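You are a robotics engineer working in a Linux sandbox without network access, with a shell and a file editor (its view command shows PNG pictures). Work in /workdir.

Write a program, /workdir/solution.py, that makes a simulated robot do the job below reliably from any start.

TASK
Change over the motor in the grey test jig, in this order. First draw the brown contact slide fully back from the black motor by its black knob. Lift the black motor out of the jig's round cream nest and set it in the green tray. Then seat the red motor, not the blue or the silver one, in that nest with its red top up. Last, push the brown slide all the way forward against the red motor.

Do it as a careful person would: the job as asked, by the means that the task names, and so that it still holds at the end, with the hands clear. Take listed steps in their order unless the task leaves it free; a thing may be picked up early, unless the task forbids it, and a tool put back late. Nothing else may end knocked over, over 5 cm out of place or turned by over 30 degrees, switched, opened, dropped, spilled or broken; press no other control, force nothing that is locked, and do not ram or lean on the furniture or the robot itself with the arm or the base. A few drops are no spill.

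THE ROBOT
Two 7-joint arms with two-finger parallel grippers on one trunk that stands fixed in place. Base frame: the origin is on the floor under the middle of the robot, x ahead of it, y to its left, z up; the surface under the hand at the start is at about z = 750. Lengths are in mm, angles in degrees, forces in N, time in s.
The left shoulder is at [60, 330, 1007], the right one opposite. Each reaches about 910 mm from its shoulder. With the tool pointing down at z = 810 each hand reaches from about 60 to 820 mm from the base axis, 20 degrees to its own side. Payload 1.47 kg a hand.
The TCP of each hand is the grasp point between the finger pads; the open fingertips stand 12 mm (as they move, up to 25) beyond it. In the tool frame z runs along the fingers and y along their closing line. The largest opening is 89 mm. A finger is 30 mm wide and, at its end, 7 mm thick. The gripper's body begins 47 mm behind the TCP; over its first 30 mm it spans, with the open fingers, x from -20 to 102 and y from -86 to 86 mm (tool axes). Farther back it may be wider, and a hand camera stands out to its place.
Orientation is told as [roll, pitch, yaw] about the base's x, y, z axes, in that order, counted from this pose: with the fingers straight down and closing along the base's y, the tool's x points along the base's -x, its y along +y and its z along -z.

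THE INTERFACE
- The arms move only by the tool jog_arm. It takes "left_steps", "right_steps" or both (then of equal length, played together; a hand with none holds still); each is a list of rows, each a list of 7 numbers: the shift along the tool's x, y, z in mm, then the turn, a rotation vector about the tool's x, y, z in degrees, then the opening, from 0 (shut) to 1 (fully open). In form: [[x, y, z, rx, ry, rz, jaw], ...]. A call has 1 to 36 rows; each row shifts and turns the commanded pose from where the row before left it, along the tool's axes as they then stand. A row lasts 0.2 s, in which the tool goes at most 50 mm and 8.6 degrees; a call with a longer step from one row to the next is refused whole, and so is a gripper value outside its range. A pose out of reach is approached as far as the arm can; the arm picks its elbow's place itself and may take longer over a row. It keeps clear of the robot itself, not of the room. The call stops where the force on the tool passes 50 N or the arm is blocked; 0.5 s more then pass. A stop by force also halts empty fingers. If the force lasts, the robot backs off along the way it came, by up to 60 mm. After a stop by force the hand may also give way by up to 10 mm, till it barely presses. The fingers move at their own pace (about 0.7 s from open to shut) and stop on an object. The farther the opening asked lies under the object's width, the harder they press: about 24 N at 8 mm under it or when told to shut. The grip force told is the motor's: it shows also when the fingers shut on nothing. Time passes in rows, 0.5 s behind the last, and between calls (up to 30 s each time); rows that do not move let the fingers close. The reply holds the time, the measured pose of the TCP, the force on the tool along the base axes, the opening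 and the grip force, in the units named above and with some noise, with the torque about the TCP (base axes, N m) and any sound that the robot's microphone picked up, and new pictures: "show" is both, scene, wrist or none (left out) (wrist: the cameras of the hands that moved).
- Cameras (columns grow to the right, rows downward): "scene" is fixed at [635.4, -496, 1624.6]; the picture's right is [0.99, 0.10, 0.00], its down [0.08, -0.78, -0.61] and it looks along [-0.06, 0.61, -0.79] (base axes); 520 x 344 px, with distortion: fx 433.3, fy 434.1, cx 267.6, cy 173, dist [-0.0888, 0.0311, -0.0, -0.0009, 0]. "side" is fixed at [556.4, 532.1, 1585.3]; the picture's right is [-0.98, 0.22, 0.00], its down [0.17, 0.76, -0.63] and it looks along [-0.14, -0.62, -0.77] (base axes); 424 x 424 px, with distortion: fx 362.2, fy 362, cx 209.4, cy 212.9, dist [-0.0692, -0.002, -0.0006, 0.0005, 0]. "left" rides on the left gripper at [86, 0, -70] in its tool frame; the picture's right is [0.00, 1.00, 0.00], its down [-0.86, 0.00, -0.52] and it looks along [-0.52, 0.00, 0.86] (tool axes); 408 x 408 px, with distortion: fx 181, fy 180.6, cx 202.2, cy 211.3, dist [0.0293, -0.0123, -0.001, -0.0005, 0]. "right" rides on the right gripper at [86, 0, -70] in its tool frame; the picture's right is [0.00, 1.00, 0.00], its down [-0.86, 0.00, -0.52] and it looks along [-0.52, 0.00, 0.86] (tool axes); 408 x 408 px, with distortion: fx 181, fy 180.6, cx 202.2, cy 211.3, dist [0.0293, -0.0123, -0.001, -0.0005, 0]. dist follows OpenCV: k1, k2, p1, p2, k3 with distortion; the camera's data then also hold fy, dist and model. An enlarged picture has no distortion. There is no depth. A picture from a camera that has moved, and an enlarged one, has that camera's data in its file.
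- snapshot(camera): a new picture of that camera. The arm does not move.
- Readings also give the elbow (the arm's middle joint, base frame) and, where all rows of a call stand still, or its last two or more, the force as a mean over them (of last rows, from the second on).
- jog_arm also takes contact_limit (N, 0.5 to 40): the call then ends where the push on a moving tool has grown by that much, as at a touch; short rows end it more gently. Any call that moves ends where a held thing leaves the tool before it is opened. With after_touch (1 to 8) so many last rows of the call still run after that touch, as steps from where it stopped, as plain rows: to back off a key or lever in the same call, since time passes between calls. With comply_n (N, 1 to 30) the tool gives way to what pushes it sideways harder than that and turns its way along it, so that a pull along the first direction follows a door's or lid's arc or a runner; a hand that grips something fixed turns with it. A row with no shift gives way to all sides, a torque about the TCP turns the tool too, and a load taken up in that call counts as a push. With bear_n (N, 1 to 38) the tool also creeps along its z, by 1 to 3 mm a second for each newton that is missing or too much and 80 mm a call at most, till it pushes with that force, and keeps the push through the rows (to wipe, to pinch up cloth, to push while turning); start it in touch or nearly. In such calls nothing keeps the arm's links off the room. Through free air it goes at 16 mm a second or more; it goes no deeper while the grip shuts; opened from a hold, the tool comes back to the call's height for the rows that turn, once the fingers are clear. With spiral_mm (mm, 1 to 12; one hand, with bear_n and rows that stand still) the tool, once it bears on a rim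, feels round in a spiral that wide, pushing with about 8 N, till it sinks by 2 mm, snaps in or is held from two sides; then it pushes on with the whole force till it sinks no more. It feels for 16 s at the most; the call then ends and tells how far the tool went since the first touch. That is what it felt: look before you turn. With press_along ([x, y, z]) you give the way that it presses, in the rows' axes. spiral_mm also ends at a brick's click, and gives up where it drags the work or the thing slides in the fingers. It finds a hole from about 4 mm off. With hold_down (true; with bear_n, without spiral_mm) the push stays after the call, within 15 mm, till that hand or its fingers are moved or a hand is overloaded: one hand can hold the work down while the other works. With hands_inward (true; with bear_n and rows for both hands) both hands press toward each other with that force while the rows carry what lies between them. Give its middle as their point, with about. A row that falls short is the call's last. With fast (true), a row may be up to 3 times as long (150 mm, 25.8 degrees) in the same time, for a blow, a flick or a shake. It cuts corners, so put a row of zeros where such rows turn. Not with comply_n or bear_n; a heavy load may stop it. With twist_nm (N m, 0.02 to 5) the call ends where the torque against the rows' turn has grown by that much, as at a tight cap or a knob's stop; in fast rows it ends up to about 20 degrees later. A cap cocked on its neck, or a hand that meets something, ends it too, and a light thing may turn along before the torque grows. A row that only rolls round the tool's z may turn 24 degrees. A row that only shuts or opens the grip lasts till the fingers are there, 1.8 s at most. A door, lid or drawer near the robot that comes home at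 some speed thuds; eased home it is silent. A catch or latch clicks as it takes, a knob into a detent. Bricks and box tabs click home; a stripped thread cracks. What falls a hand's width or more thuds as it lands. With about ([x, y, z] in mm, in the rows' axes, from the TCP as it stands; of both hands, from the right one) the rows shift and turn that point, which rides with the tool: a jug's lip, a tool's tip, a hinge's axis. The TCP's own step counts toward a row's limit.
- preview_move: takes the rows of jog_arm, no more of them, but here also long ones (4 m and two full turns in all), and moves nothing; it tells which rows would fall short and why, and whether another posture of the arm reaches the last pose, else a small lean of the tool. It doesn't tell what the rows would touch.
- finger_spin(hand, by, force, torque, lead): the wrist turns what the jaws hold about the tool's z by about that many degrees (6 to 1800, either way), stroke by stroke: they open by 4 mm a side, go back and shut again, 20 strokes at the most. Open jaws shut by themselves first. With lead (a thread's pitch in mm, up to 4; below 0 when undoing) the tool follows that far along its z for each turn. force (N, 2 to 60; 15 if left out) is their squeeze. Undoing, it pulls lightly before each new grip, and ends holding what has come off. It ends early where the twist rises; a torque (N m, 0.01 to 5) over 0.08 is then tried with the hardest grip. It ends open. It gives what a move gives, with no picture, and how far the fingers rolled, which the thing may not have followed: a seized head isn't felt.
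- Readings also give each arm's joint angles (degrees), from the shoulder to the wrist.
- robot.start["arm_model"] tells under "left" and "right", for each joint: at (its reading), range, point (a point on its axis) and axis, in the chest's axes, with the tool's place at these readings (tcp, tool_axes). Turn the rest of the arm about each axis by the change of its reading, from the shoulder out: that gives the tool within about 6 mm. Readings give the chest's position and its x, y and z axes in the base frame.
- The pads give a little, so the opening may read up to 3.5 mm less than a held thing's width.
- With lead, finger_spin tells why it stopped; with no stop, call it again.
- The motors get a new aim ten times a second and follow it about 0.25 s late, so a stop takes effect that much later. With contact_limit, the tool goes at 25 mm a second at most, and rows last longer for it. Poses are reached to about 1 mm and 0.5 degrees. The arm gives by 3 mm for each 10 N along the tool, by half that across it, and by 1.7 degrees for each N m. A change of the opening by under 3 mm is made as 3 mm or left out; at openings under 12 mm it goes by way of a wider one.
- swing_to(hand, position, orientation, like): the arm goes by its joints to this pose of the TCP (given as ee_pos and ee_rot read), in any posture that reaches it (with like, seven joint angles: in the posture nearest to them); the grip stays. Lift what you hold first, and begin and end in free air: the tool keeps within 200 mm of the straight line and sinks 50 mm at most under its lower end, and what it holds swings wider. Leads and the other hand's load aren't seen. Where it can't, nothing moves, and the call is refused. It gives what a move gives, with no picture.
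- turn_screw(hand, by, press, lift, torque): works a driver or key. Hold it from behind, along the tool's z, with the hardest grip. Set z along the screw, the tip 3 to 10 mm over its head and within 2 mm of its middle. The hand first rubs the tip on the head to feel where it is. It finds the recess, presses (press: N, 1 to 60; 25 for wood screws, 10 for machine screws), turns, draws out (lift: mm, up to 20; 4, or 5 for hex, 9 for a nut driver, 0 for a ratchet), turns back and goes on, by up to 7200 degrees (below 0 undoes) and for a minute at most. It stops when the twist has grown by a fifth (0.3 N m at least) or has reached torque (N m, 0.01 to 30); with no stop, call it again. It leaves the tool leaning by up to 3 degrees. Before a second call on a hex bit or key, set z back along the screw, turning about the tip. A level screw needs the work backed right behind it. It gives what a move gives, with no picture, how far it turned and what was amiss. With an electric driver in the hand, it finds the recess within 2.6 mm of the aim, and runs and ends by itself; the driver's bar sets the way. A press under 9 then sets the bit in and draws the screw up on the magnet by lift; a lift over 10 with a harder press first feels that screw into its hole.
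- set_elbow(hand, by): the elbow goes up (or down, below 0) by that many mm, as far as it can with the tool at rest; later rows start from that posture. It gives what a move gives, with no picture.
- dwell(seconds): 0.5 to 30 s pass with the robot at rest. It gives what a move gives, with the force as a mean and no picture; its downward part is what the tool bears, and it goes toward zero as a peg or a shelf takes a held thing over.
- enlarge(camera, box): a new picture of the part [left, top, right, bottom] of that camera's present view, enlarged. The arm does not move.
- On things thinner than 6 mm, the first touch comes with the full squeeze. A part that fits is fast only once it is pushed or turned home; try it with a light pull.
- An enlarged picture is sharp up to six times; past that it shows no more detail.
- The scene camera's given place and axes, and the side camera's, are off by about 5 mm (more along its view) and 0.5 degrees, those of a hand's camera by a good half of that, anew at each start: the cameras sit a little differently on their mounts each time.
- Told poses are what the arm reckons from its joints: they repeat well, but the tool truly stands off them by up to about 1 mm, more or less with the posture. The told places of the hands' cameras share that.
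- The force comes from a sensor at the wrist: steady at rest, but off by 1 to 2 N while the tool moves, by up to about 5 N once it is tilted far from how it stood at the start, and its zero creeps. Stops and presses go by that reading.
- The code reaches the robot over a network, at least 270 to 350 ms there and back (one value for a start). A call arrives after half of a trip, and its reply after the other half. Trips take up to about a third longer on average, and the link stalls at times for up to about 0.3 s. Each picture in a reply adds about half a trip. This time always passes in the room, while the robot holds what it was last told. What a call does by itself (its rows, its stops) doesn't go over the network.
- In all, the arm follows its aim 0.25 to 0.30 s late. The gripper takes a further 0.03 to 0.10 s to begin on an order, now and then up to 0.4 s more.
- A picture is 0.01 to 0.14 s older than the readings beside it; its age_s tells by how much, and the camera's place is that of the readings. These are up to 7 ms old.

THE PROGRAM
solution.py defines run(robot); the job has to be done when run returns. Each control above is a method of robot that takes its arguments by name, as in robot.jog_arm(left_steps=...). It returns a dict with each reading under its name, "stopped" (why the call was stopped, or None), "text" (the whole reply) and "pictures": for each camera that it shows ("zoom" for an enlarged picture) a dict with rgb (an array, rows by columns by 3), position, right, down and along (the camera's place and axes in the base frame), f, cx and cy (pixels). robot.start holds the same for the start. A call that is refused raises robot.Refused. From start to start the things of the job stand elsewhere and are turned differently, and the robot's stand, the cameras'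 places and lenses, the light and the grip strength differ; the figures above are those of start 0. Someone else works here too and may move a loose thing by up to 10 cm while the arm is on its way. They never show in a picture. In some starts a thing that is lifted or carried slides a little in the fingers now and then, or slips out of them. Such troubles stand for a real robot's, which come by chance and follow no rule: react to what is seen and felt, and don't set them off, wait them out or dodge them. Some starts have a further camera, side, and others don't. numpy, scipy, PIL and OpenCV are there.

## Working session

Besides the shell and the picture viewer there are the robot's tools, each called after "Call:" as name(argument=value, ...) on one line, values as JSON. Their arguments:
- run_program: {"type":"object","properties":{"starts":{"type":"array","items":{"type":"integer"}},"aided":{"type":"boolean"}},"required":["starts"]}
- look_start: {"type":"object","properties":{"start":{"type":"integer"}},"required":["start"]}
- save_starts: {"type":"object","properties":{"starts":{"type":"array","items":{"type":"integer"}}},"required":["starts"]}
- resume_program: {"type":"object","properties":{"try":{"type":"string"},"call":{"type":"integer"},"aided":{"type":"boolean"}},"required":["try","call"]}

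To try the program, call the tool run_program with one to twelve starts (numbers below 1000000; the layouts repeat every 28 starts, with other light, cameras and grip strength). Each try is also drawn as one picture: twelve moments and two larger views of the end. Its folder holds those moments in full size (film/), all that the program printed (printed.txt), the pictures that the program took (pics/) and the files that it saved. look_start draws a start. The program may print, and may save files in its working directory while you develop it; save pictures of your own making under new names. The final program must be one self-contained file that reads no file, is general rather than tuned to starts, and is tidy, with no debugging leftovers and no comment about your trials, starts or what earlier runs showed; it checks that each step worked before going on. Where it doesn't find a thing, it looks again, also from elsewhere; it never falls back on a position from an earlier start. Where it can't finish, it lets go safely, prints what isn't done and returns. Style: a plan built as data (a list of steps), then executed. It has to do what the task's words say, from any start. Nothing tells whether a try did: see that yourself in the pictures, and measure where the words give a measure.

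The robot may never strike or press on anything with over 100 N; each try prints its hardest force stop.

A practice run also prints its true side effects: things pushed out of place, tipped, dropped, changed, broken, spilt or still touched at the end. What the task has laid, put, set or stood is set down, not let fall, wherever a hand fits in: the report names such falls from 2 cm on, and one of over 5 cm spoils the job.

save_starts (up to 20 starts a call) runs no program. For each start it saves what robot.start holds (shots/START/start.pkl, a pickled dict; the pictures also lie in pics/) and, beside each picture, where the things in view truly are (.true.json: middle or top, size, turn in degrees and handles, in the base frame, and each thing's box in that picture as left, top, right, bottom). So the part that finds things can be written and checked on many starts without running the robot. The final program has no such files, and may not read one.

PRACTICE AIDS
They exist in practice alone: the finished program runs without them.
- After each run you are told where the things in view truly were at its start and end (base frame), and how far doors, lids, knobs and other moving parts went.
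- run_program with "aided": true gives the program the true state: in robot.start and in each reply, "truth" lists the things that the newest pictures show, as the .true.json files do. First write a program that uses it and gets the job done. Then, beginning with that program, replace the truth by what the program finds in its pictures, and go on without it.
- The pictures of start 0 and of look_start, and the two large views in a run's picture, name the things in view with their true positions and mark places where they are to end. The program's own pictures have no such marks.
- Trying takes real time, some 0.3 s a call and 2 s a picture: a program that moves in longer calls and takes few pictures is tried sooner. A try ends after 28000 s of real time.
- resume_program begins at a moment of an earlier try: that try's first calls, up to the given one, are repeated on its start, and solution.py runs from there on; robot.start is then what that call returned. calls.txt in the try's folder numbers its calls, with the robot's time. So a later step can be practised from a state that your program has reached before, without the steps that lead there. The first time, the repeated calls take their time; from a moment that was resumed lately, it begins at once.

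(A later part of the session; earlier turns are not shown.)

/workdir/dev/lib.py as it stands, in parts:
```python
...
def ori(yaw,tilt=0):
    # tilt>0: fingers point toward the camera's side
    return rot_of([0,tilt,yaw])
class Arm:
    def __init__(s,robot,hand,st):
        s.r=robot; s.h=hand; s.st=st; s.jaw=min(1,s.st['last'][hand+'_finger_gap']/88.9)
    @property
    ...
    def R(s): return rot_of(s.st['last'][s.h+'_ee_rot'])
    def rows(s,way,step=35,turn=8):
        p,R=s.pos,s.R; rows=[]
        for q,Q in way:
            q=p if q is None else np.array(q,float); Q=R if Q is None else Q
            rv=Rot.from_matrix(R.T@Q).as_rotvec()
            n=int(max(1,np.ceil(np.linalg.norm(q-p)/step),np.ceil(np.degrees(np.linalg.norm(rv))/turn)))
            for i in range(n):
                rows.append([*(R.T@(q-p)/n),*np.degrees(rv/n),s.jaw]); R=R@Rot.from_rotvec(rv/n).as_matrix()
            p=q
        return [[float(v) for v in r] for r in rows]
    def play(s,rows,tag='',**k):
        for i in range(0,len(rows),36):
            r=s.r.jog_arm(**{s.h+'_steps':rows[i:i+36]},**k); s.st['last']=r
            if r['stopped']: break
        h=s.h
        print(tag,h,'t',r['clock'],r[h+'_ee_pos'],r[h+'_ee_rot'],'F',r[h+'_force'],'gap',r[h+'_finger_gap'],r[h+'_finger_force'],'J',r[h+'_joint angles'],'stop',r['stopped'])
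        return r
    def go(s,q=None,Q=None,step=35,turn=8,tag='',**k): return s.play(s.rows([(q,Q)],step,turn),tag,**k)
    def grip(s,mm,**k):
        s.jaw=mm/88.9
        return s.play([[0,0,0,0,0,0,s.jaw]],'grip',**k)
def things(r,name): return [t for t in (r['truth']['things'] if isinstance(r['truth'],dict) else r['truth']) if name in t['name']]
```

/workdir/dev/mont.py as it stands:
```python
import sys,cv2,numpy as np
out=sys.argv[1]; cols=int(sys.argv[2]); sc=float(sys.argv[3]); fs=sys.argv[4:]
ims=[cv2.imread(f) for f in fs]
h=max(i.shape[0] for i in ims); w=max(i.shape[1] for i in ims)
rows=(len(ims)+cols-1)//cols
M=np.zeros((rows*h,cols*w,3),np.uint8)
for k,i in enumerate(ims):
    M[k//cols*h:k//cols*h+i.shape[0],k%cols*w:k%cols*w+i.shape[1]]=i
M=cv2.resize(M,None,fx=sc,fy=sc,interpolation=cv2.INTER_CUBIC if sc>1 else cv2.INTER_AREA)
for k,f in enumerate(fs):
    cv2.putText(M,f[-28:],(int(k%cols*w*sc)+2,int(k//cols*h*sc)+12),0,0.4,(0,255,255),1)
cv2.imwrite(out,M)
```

```bash
cd /workdir; head -66 runs/005_start9/printed.txt | cut -c1-330
```

```text
 left t 2.4 [399.9, 229.9, 1050.3] [-0.1, 0.2, 60.1] F [0.0, 0.0, 0.2] gap 88.8 0.0 J [36.9, -25.6, -16.7, 126.8, -7.1, 78.0, -96.6] stop None
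 right t 5.1 [565.5, -82.8, 904.9] [0.0, -0.2, -15.0] F [0.1, -0.2, 0.4] gap 40.0 0.1 J [72.9, 33.5, -57.6, 99.0, 30.8, 64.8, -158.9] stop None
 right t 7.3 [565.2, -81.5, 853.5] [-0.1, 0.3, -15.0] F [-0.1, -0.3, 0.2] gap 40.0 0.0 J [69.9, 36.8, -52.7, 101.5, 33.8, 59.2, -160.5] stop None
grip right t 9.2 [564.5, -81.8, 853.5] [-0.1, 0.3, -15.0] F [-1.1, -2.0, 0.3] gap 17.8 27.8 J [70.0, 36.8, -52.7, 101.6, 33.8, 59.3, -160.6] stop None
 right t 10.5 [564.4, -84.0, 853.4] [0.0, -0.1, -14.9] F [0.1, 1.5, -0.2] gap 17.8 28.6 J [70.3, 36.4, -52.9, 102.5, 33.7, 58.3, -160.8] stop None
 right t 11.8 [564.4, -88.2, 853.3] [0.0, 0.0, -14.9] F [-2.4, 1.4, -1.0] gap 17.8 27.5 J [70.9, 36.7, -54.1, 102.8, 34.5, 58.6, -161.8] stop None
 right t 13.2 [564.5, -91.9, 853.5] [0.0, 0.1, -14.9] F [-3.7, 1.5, -2.2] gap 17.8 27.8 J [70.6, 36.4, -54.1, 103.1, 34.4, 58.6, -162.2] stop None
 right t 14.3 [564.4, -94.6, 853.5] [0.0, 0.1, -14.9] F [-3.6, 1.6, -2.1] gap 17.8 27.8 J [70.5, 36.3, -54.1, 103.4, 34.3, 58.5, -162.4] stop None
 right t 15.6 [564.5, -97.9, 853.6] [0.0, 0.1, -14.9] F [-4.6, 1.5, -2.7] gap 17.8 27.5 J [70.4, 36.0, -54.2, 103.9, 34.2, 58.3, -162.6] stop None
 right t 16.9 [564.4, -100.7, 853.6] [0.0, 0.1, -15.0] F [-4.7, 1.6, -2.9] gap 17.8 28.2 J [70.3, 35.8, -54.3, 104.1, 34.1, 58.1, -162.9] stop None
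 right t 18.2 [564.4, -104.8, 853.5] [0.0, 0.2, -15.0] F [-7.4, 1.4, -2.1] gap 17.8 27.8 J [70.0, 35.5, -54.3, 104.4, 33.9, 58.1, -163.2] stop None
 right t 19.3 [564.7, -107.7, 853.4] [0.0, 0.2, -15.0] F [-6.7, 1.7, -4.0] gap 17.8 28.1 J [69.9, 35.3, -54.4, 104.8, 33.8, 58.0, -163.5] stop None
 right t 20.6 [564.5, -110.9, 853.4] [0.1, 0.1, -15.1] F [-7.8, 1.7, -5.1] gap 17.8 27.8 J [69.9, 35.0, -54.5, 105.2, 33.7, 57.7, -163.6] stop None
 right t 21.9 [564.6, -113.7, 853.7] [-0.1, -0.1, -15.3] F [-7.7, 1.5, -5.2] gap 17.8 28.3 J [70.0, 34.8, -54.7, 105.6, 33.5, 57.3, -163.5] stop None
 right t 23.2 [564.4, -116.8, 853.2] [-0.1, -0.1, -15.2] F [-10.5, 1.6, -3.9] gap 17.8 27.9 J [69.9, 34.6, -54.7, 106.0, 33.3, 57.1, -163.8] stop None
 right t 24.5 [564.8, -117.8, 853.3] [0.0, 0.3, -14.5] F [-7.9, 5.3, -6.6] gap 17.8 28.2 J [69.2, 34.5, -54.3, 105.7, 33.3, 57.6, -164.7] stop None
 right t 25.8 [564.6, -117.9, 853.3] [0.2, -0.2, -14.6] F [-4.7, 12.9, -10.1] gap 17.8 27.7 J [69.6, 34.0, -54.4, 106.4, 33.1, 56.6, -164.5] stop None
grip right t 29.0 [564.6, -117.9, 853.3] [0.2, -0.2, -14.6] F [0.1, -0.1, -0.3] gap 35.9 0.1 J [69.5, 34.0, -54.2, 106.4, 33.0, 56.6, -164.4] stop None
 right t 31.1 [569.3, -127.3, 940.7] [0.3, -0.9, -15.2] F [0.1, 0.2, -0.3] gap 35.9 0.1 J [72.3, 27.0, -60.1, 101.0, 25.4, 66.0, -160.1] stop None
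 right t 34.4 [328.2, -379.4, 1049.2] [-0.2, -0.2, -0.3] F [0.1, 0.0, -0.4] gap 35.9 0.2 J [56.2, -61.4, -38.3, 135.5, -33.7, 98.0, -149.6] stop None
 left t 37.7 [560.6, -24.2, 893.7] [-0.1, 39.9, 134.9] F [0.6, -0.5, 0.1] gap 54.8 0.0 J [40.9, 17.9, -0.5, 120.8, 63.5, 3.3, -66.9] stop None
 left t 41.3 [560.0, -25.0, 835.3] [-0.1, 40.0, 134.9] F [1.0, -0.5, 0.2] gap 54.8 0.0 J [32.4, 26.9, 10.5, 113.4, 94.9, -1.6, -100.5] stop None
grip left t 43.1 [559.8, -24.9, 835.5] [-0.2, 39.9, 134.8] F [0.7, -0.4, 0.4] gap 34.8 27.8 J [32.5, 26.9, 10.5, 113.5, 94.8, -1.6, -100.4] stop None
 left t 45.8 [559.7, -24.5, 855.5] [0.4, 40.1, 135.7] F [0.8, -0.7, -0.7] gap 34.8 28.0 J [33.7, 23.6, 8.9, 116.7, 83.2, -0.8, -87.4] stop None
820 every row is in reach
830 every row is in reach
840 every row is in reach
850 every row is in reach
860 every row is in reach
870 left hand would fall short: row 9 (row 9: the arm is stretched; short by 11.0 mm and 1.0 degrees; no clear posture reaches the last pose from here)
880 left hand would fall short: row 9 (row 9: the arm is stretched; short by 21.0 mm and 1.0 degrees; no clear posture reaches the last pose from here)
890 left hand would fall short: row 9 (row 9: the arm is stretched; short by 32.0 mm and 2.0 degrees; no clear posture reaches the last pose from here)
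 left t 51.0 [645.4, -22.2, 854.2] [0.1, 39.9, 141.6] F [0.8, -0.2, 0.2] gap 20.0 0.1 J [40.9, 33.5, -5.9, 104.4, 62.5, 4.7, -62.2] stop stopped in row 5 (left hand): the held thing left the tool; the commanded pose is now the measured one
 left t 56.4 [836.7, -16.4, 802.4] [-0.2, 40.2, 155.7] F [1.0, -0.7, 0.6] gap 20.0 0.0 J [35.9, 77.2, -28.1, 42.6, 43.1, 25.9, -18.4] stop None
 left t 58.9 [836.0, -15.5, 786.5] [0.0, 40.0, 156.1] F [1.0, -0.2, 0.6] gap 20.0 0.1 J [35.4, 79.2, -27.7, 41.1, 42.9, 25.2, -17.8] stop None
grip left t 60.9 [836.1, -15.6, 787.0] [0.0, 40.1, 156.1] F [1.1, -0.3, 0.7] gap 54.8 0.0 J [35.4, 79.2, -27.7, 41.1, 42.9, 25.3, -17.8] stop None
 left t 63.7 [808.0, -4.1, 851.7] [0.3, 39.7, 156.3] F [1.1, -0.4, 0.3] gap 54.8 0.0 J [41.7, 62.2, -28.5, 62.9, 47.2, 23.3, -25.5] stop None
 left t 66.6 [560.4, -24.2, 894.9] [-0.3, 40.3, 134.8] F [0.7, -0.7, 0.0] gap 54.8 0.2 J [43.2, 17.9, -2.7, 120.5, 66.2, 3.5, -69.1] stop None
 left t 70.4 [536.2, -1.4, 927.2] [0.5, 0.0, 70.1] F [0.0, -0.1, 0.6] gap 54.8 0.0 J [49.5, 24.3, -17.9, 92.5, 8.1, 64.9, -80.2] stop None
 left t 73.2 [584.9, -30.0, 867.0] [0.0, 0.0, 0.2] F [-0.1, 0.0, 0.0] gap 54.8 0.1 J [38.1, 38.1, -5.0, 80.0, 3.5, 62.1, -147.3] stop None
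 left t 76.4 [435.4, 134.5, 868.8] [-0.2, -0.3, -0.3] F [-0.2, 0.2, 0.1] gap 54.8 0.1 J [33.9, -0.9, -6.4, 135.6, -0.1, 45.1, -152.7] stop None
 left t 78.2 [435.2, 133.3, 819.3] [0.0, 0.1, 0.2] F [-0.1, -0.2, 0.1] gap 54.8 0.1 J [33.7, 5.5, -5.9, 137.6, 0.9, 37.0, -152.8] stop None
 left t 80.4 [435.3, 132.9, 789.7] [0.0, 0.0, 0.1] F [0.0, 0.1, 0.5] gap 54.8 0.1 J [33.3, 9.8, -5.4, 138.4, 1.7, 31.9, -153.4] stop None
grip left t 81.9 [435.3, 132.8, 790.0] [0.0, 0.0, -0.4] F [0.1, 0.0, 0.7] gap 34.8 27.9 J [33.2, 9.8, -5.4, 138.4, 1.7, 31.9, -153.9] stop None
 left t 84.0 [434.2, 132.6, 854.4] [0.0, 0.0, 0.1] F [0.3, 0.1, -0.9] gap 34.8 27.4 J [32.9, 0.9, -5.1, 136.1, 0.1, 43.0, -152.1] stop None
 left t 87.2 [566.3, -30.4, 851.6] [0.1, 0.1, 0.1] F [0.2, 0.2, -0.7] gap 34.8 27.9 J [38.8, 35.9, -4.3, 86.1, 2.9, 58.2, -146.2] stop None
 left t 91.6 [565.5, -30.9, 833.1] [0.0, 0.0, 0.1] F [-0.2, 0.1, 0.3] gap 34.8 28.2 J [38.5, 37.2, -3.9, 87.2, 2.8, 55.8, -146.0] stop stopped in row 13 (left hand): the force on the tool changed by as much as was asked; the commanded pose now lies on the row's line, as far along as the tool got
grip left t 93.4 [565.4, -30.1, 832.9] [0.0, 0.0, 0.1] F [-0.1, 0.0, 0.1] gap 54.8 0.1 J [38.5, 37.1, -3.9, 87.4, 2.8, 55.7, -146.1] stop None
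 left t 95.2 [564.8, -30.1, 887.3] [0.0, 0.0, 0.1] F [-0.3, 0.1, 0.1] gap 54.8 0.1 J [38.0, 33.3, -3.3, 84.2, 2.0, 62.5, -145.5] stop None
 left t 98.4 [400.4, 230.6, 1049.7] [-0.1, 0.0, -0.3] F [-0.3, -0.3, 0.1] gap 54.8 0.0 J [30.3, -24.9, -11.4, 126.9, -4.8, 77.6, -159.3] stop None
 right t 102.4 [545.1, -119.1, 953.7] [-0.1, 0.1, -15.1] F [-0.1, 0.1, -0.1] gap 35.9 0.0 J [78.8, 23.7, -64.2, 103.4, 23.1, 67.6, -157.5] stop None
 right t 104.6 [565.0, -116.3, 894.8] [0.0, 0.1, -15.1] F [-0.1, 0.0, -0.3] gap 35.9 0.0 J [72.3, 31.9, -58.7, 103.3, 30.7, 62.5, -162.3] stop None
 right t 106.6 [564.9, -118.1, 853.2] [0.0, -0.3, -14.6] F [-0.2, 0.3, 0.0] gap 35.9 0.1 J [69.9, 34.4, -54.8, 106.2, 33.3, 56.8, -164.5] stop None
grip right t 109.0 [565.1, -118.0, 853.5] [0.0, -0.3, -14.7] F [0.6, 2.4, 0.0] gap 17.8 28.4 J [69.9, 34.4, -54.8, 106.2, 33.3, 56.8, -164.5] stop None
 right t 110.3 [565.2, -116.7, 853.5] [0.0, 0.2, -15.0] F [-0.1, -1.4, 0.1] gap 17.8 28.2 J [70.4, 35.4, -55.7, 105.5, 34.5, 58.0, -164.8] stop None
 right t 111.6 [565.2, -111.1, 853.6] [0.0, 0.2, -15.0] F [0.7, -1.5, -0.1] gap 17.8 28.1 J [70.4, 35.7, -55.4, 104.9, 34.5, 58.2, -164.2] stop None
 right t 112.8 [565.1, -108.4, 853.5] [0.0, -0.2, -15.0] F [0.5, -1.4, -0.2] gap 17.8 28.1 J [70.8, 35.6, -55.4, 105.1, 34.4, 57.7, -163.8] stop None
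 right t 114.0 [564.8, -105.5, 853.6] [0.0, -0.4, -15.0] F [3.4, -1.6, -3.0] gap 17.8 27.9 J [71.0, 35.7, -55.2, 105.0, 34.3, 57.6, -163.4] stop None
 right t 115.5 [565.0, -101.4, 853.7] [0.0, -0.1, -15.1] F [3.9, -1.3, -3.5] gap 17.8 27.3 J [70.7, 36.0, -54.9, 104.2, 34.4, 58.1, -163.0] stop None
 right t 116.6 [565.1, -98.8, 853.6] [0.0, 0.1, -15.0] F [3.8, -1.5, -2.8] gap 17.8 28.2 J [70.6, 36.2, -54.6, 103.7, 34.4, 58.5, -162.8] stop None
 right t 117.9 [565.3, -96.6, 853.6] [0.0, 0.1, -15.0] F [4.6, -1.6, -5.1] gap 17.8 28.0 J [70.5, 36.3, -54.4, 103.4, 34.4, 58.6, -162.5] stop None
 right t 119.2 [565.0, -91.9, 853.7] [0.0, 0.1, -15.0] F [4.8, -1.4, -5.3] gap 17.8 28.4 J [70.6, 36.5, -54.1, 103.0, 34.3, 58.7, -162.0] stop None
 right t 120.3 [565.1, -89.4, 853.6] [0.0, 0.0, -15.0] F [4.6, -1.2, -5.2] gap 17.8 28.3 J [70.6, 36.6, -54.0, 102.7, 34.3, 58.8, -161.7] stop None
 right t 121.7 [565.4, -86.0, 853.5] [-0.1, 0.0, -15.0] F [5.5, -1.3, -7.4] gap 17.8 27.7 J [70.7, 36.8, -53.8, 102.4, 34.3, 58.8, -161.3] stop None
 right t 123.0 [565.1, -83.3, 853.7] [-0.1, 0.0, -15.0] F [5.1, -1.5, -7.0] gap 17.8 28.2 J [70.7, 36.9, -53.6, 102.1, 34.3, 58.9, -161.0] stop None
 right t 124.3 [565.1, -81.7, 853.7] [0.0, -0.1, -15.1] F [5.1, -3.9, -7.9] gap 17.8 27.6 J [70.8, 36.9, -53.5, 102.1, 34.3, 58.7, -160.8] stop None
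```

View /workdir/runs/005_start9/film.png

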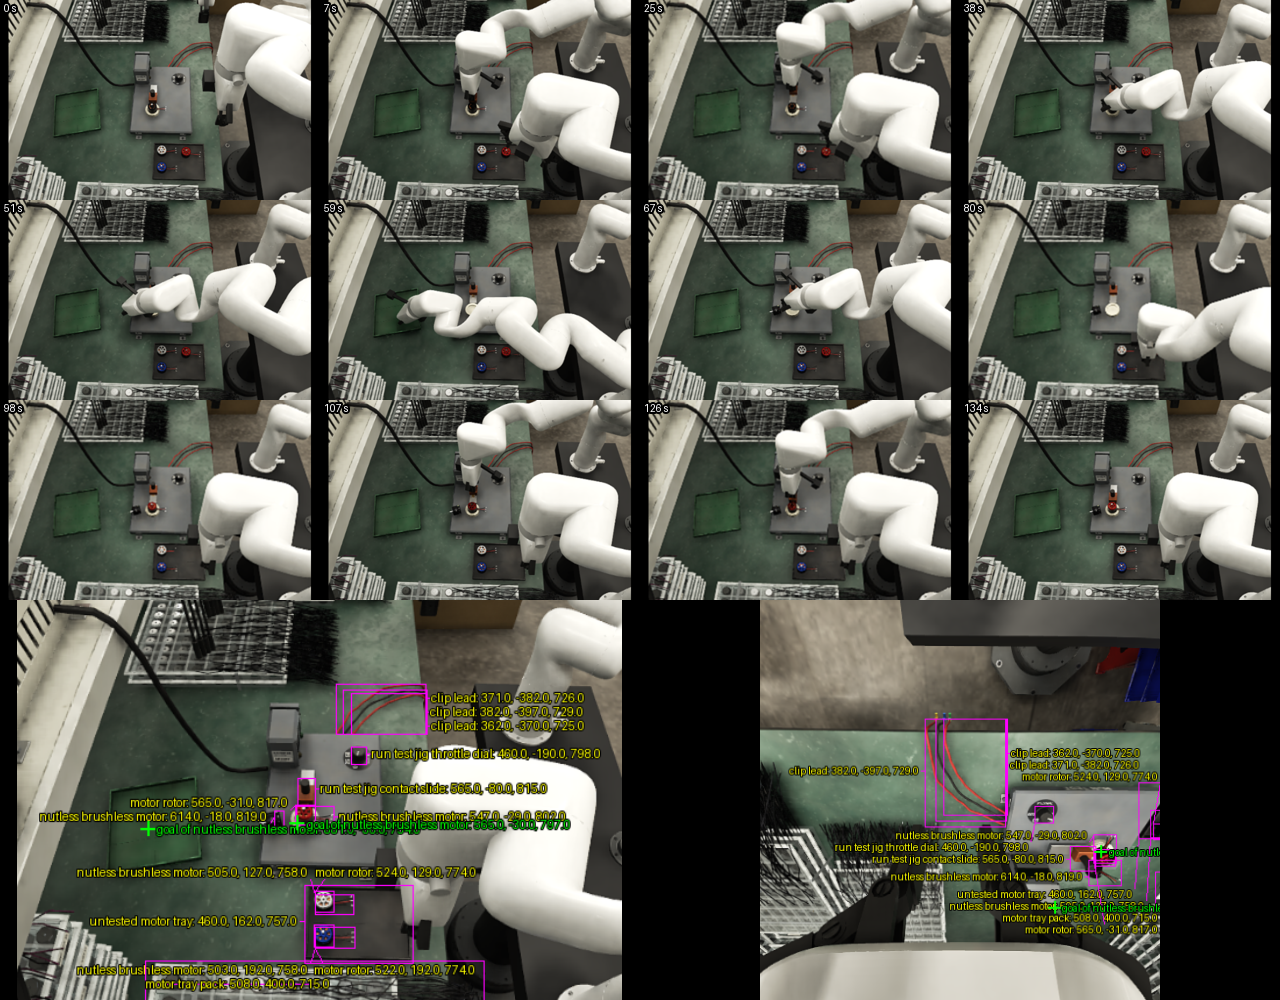

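```bash
cd /workdir; ls runs/005_start9/pics/*.png | xargs -n1 basename | tr '\n' ' '; cd runs/005_start9/pics; python ../../../dev/mont.py ../../../dev/m.png 4 1.2 0[12]?_{right,left,zoom}.png 03[0-6]_left.png 04?_zoom.png 05?_zoom.png; cd ..; ls film
```

```text
000_left.png 000_right.png 000_scene.png 000_side.png 004_right.png 004_scene.png 022_right.png 023_side.png 028_left.png 028_scene.png 029_left.png 029_scene.png 030_left.png 031_zoom.png 032_left.png 032_scene.png 041_left.png 041_scene.png 044_left.png 044_scene.png 045_left.png 045_scene.png 046_left.png 046_scene.png 047_left.png 047_scene.png 048_zoom.png 050_left.png 050_scene.png 051_zoom.png 053_left.png 056_left.png 058_left.png 058_scene.png 059_zoom.png 060_left.png 060_scene.png 062_left.png 068_right.png 068_scene.png 087_right.png 087_scene.png 00_0s.png
01_7s.png
02_25s.png
03_38s.png
04_51s.png
05_59s.png
06_67s.png
07_80s.png
08_98s.png
09_107s.png
10_126s.png
11_134s.png[ WARN:0@0.030] global loadsave.cpp:275 findDecoder imread_('0[12]?_zoom.png'): can't open/read file: check file path/integrity
Traceback (most recent call last):
  File "/workdir/runs/005_start9/pics/../../../dev/mont.py", line 4, in <module>
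    h=max(i.shape[0] for i in ims); w=max(i.shape[1] for i in ims)
  File "/workdir/runs/005_start9/pics/../../../dev/mont.py", line 4, in <genexpr>
    h=max(i.shape[0] for i in ims); w=max(i.shape[1] for i in ims)
          ^^^^^^^
AttributeError: 'NoneType' object has no attribute 'shape'
```

View /workdir/dev/m.png

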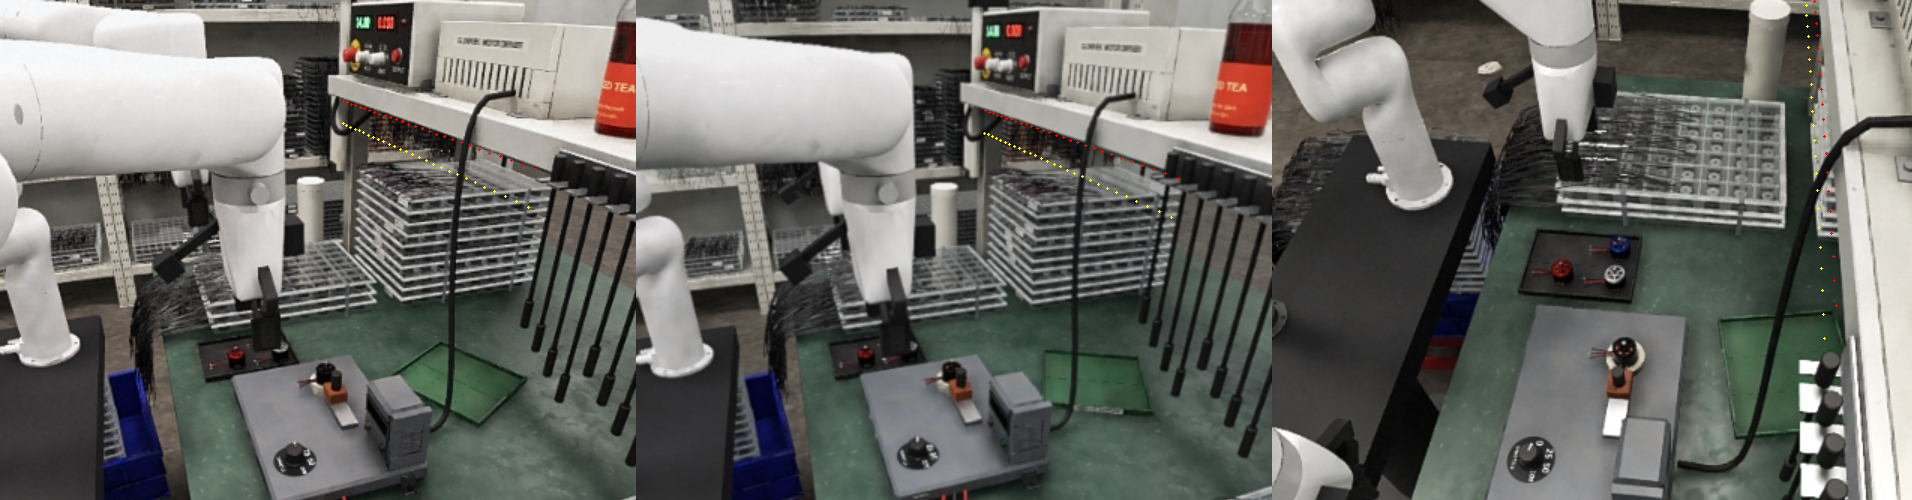

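```bash
cd /workdir/runs/005_start9/pics; python ../../../dev/mont.py ../../../dev/m.png 4 1.15 022_right.png 029_left.png 031_zoom.png 032_left.png 041_left.png 044_left.png 047_left.png 048_zoom.png 050_left.png 051_zoom.png 059_zoom.png 060_left.png
```

```text
(no output)
```

View /workdir/dev/m.png

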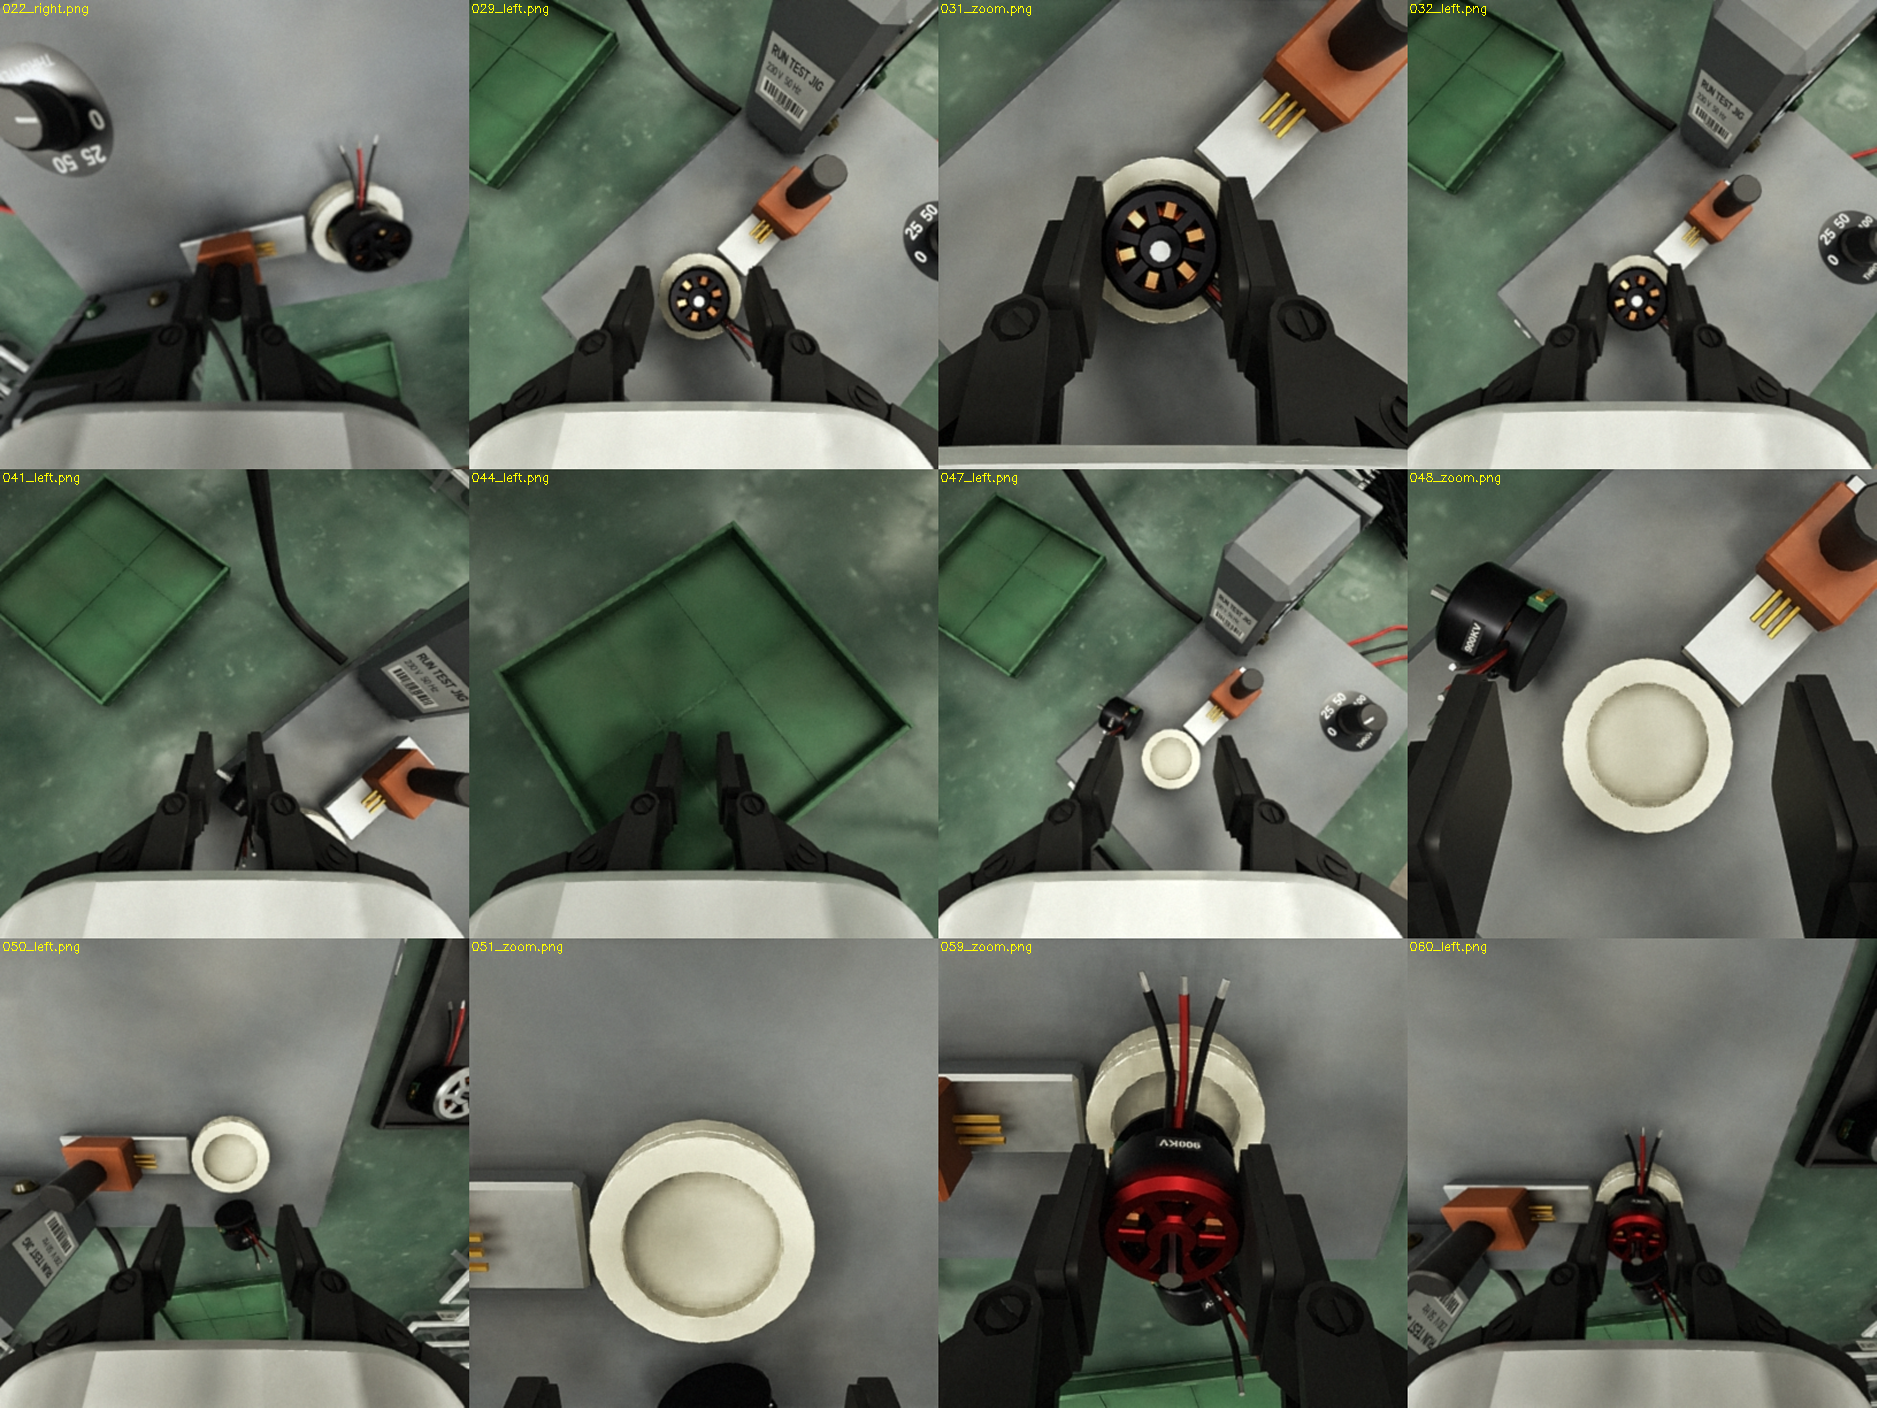

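```bash
cd /workdir; python - <<'E'
s=open('dev/lib.py').read()
s=s.replace("s.st=st; s.jaw=","s.st=st; s.cp=s.pos; s.cR=s.R; s.jaw=").replace("p,R=s.pos,s.R; rows=[]","p,R=s.cp,s.cR; rows=[]")
s=s.replace("""            if r['stopped']: break
""","""            for w in rows[i:i+36]:
                s.cp=s.cp+s.cR@w[:3]; s.cR=s.cR@Rot.from_rotvec(w[3:6],degrees=True).as_matrix()
            if r['stopped']:
                s.cp,s.cR=s.pos,s.R; break
""")
s=s.replace("        print(tag,h","        if tag or r['stopped']: print(tag,h").replace("'J',r[h+'_joint angles'],","").replace("'stop',r['stopped']","'stop',(r['stopped'] or '')[:70]")
open('dev/lib.py','w').write(s)
E
cat > dev/e3.py <<'E'
import json
def run(robot):
    st={'last':robot.start}; L=Arm(robot,'left',st); Rr=Arm(robot,'right',st)
    log=[]
    def keep(tag,r):
        log.append(dict(tag=tag,pics=r['pictures'],truth=r.get('truth'),gap=st['last']['left_finger_gap']))
        pickle.dump(log,open('log.pkl','wb')); return r
    def zoom(tag,P,rad):
        c=robot.start['pictures']['left']; X=L.R.T@(np.array(P)-L.pos)-[86,0,-70]
        x,y,z=X[1],X@[-.856,0,-.517],X@[-.517,0,.856]
        u,v,h=c['cx']+c['f']*x/z,c['cy']+c['f']*y/z,c['f']*rad/z
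        return keep(tag,robot.enlarge(camera='left',box=[int(np.clip(t,0,407)) for t in (u-h,v-h,u+h,v+h)]))
    n=np.array(things(robot.start,'nest')[0]['top'])
    k=n+[0,-52,57]
    Rr.go([330,-380,1050],ori(0))
    keep('survey',L.go([540,0,980],ori(0),show='wrist'))
    m=n+[0,-25,20]
    L.go(n+[15,-20,95],ori(0)); zoom('v1',m,70)
    L.go(n+[0,-5,100],ori(70,20)); zoom('v2',m,70)
    L.go(n+[-20,0,100],ori(140,40)); zoom('v3',m,70)
    L.go([420,230,1000],ori(140,20))
    Rr.jaw=40/88.9
    Rr.go(k+[0,0,50],ori(-15)); Rr.go(k,ori(-15),step=10)
    Rr.grip(5); Rr.go(k+[0,-44,0],step=2,contact_limit=12,tag='pull')
    Rr.grip(36); Rr.go(Rr.pos+[0,0,80],step=15); Rr.go([330,-380,1050],ori(0))
    r=keep('tray',L.go(n+[110,70,130],ori(160,45),show='wrist'))
    tr=np.array([t for t in things(r,'tested motor tray') if 'top' in t][0]['top'])
    az=-45; O=ori(180+az,40); u=np.array([np.cos(np.radians(az)),np.sin(np.radians(az)),0])
    g=n+[0,0,36]-7*u
    L.jaw=60/88.9
    L.go(g+[0,0,45],O); zoom('back',n+[0,-40,20],80); L.go(g,O,step=10,contact_limit=10); L.grip(20)
    r=L.go(g+[0,0,14],O,step=4,contact_limit=25); zoom('heldb',n+[0,0,34],50)
    v=tr-[60,330,754]; az2=np.degrees(np.arctan2(v[1],v[0])); u2=v/np.linalg.norm(v); O2=ori(180+az2,40)
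    p=np.array([60,330,790])+min(850,np.linalg.norm(v)-7)*u2
    if not r['stopped']: r=L.go(p+[0,0,40],O2,step=15)
    if not r['stopped']:
        keep('overtray',robot.snapshot(camera='left')); zoom('heldb2',L.pos+[0,0,-15],50)
        L.go(p+[0,0,-5],O2,step=3,contact_limit=4,tag='down')
        L.grip(55)
        keep('set',L.go(p+[0,0,60]-30*u2,O2,step=10,show='wrist'))
    else:
        L.jaw=1; keep('lost',L.go(L.pos+[-40,20,70],show='wrist'))
    L.jaw=1
    L.go(g+[0,0,50],O); zoom('e1',n,45)
    L.go(n+[0,10,100],ori(70,10)); L.go(n+[15,0,85],ori(0,0)); zoom('e2',n,45)
    r=keep('reds',L.go(n+[-60,150,140],ori(0),show='wrist'))
    def redpos(r,old):
        c=[np.array(t['centre']) for t in things(r,'rotor')]
        c=[q for q in c if min(np.linalg.norm(q-n-d) for d in ([-43,222,-23],[-41,159,-23]))>3]
        return min(c,key=lambda q:np.linalg.norm(q-old))+[0,0,15]
    red=redpos(r,n+[-130,163,0])
    L.go(red+[0,0,60],ori(60,20)); r=zoom('r1',red+[0,0,-15],65); red=redpos(r,red)
    L.go(red+[0,0,45],ori(0)); r=zoom('r2',red+[0,0,-15],65); red=redpos(r,red); print('red',red-n)
    L.jaw=55/88.9; L.go(red+[0,0,45],ori(0))
    L.go(red,ori(0),step=8,contact_limit=10); L.grip(20); zoom('heldr',L.pos+[0,0,-15],50)
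    r=L.go(red+[0,0,57],ori(0),step=10)
    if not r['stopped']: r=L.go(n+[0,0,49],ori(0),step=15)
    if not r['stopped']:
        zoom('heldr2',L.pos+[0,0,-15],50)
        L.go(n+[0,0,28],ori(0),step=2,contact_limit=5,tag='seat')
        L.grip(55); L.jaw=1; L.go(n+[0,0,90],ori(0),step=15); zoom('seated',n+[0,0,15],65)
    else:
        L.jaw=1; keep('lostr',L.go(L.pos+[0,0,70],show='wrist'))
    L.go([400,230,1050],ori(0))
E
cat dev/lib.py dev/e3.py > solution.py
```

```text
(no output)
```

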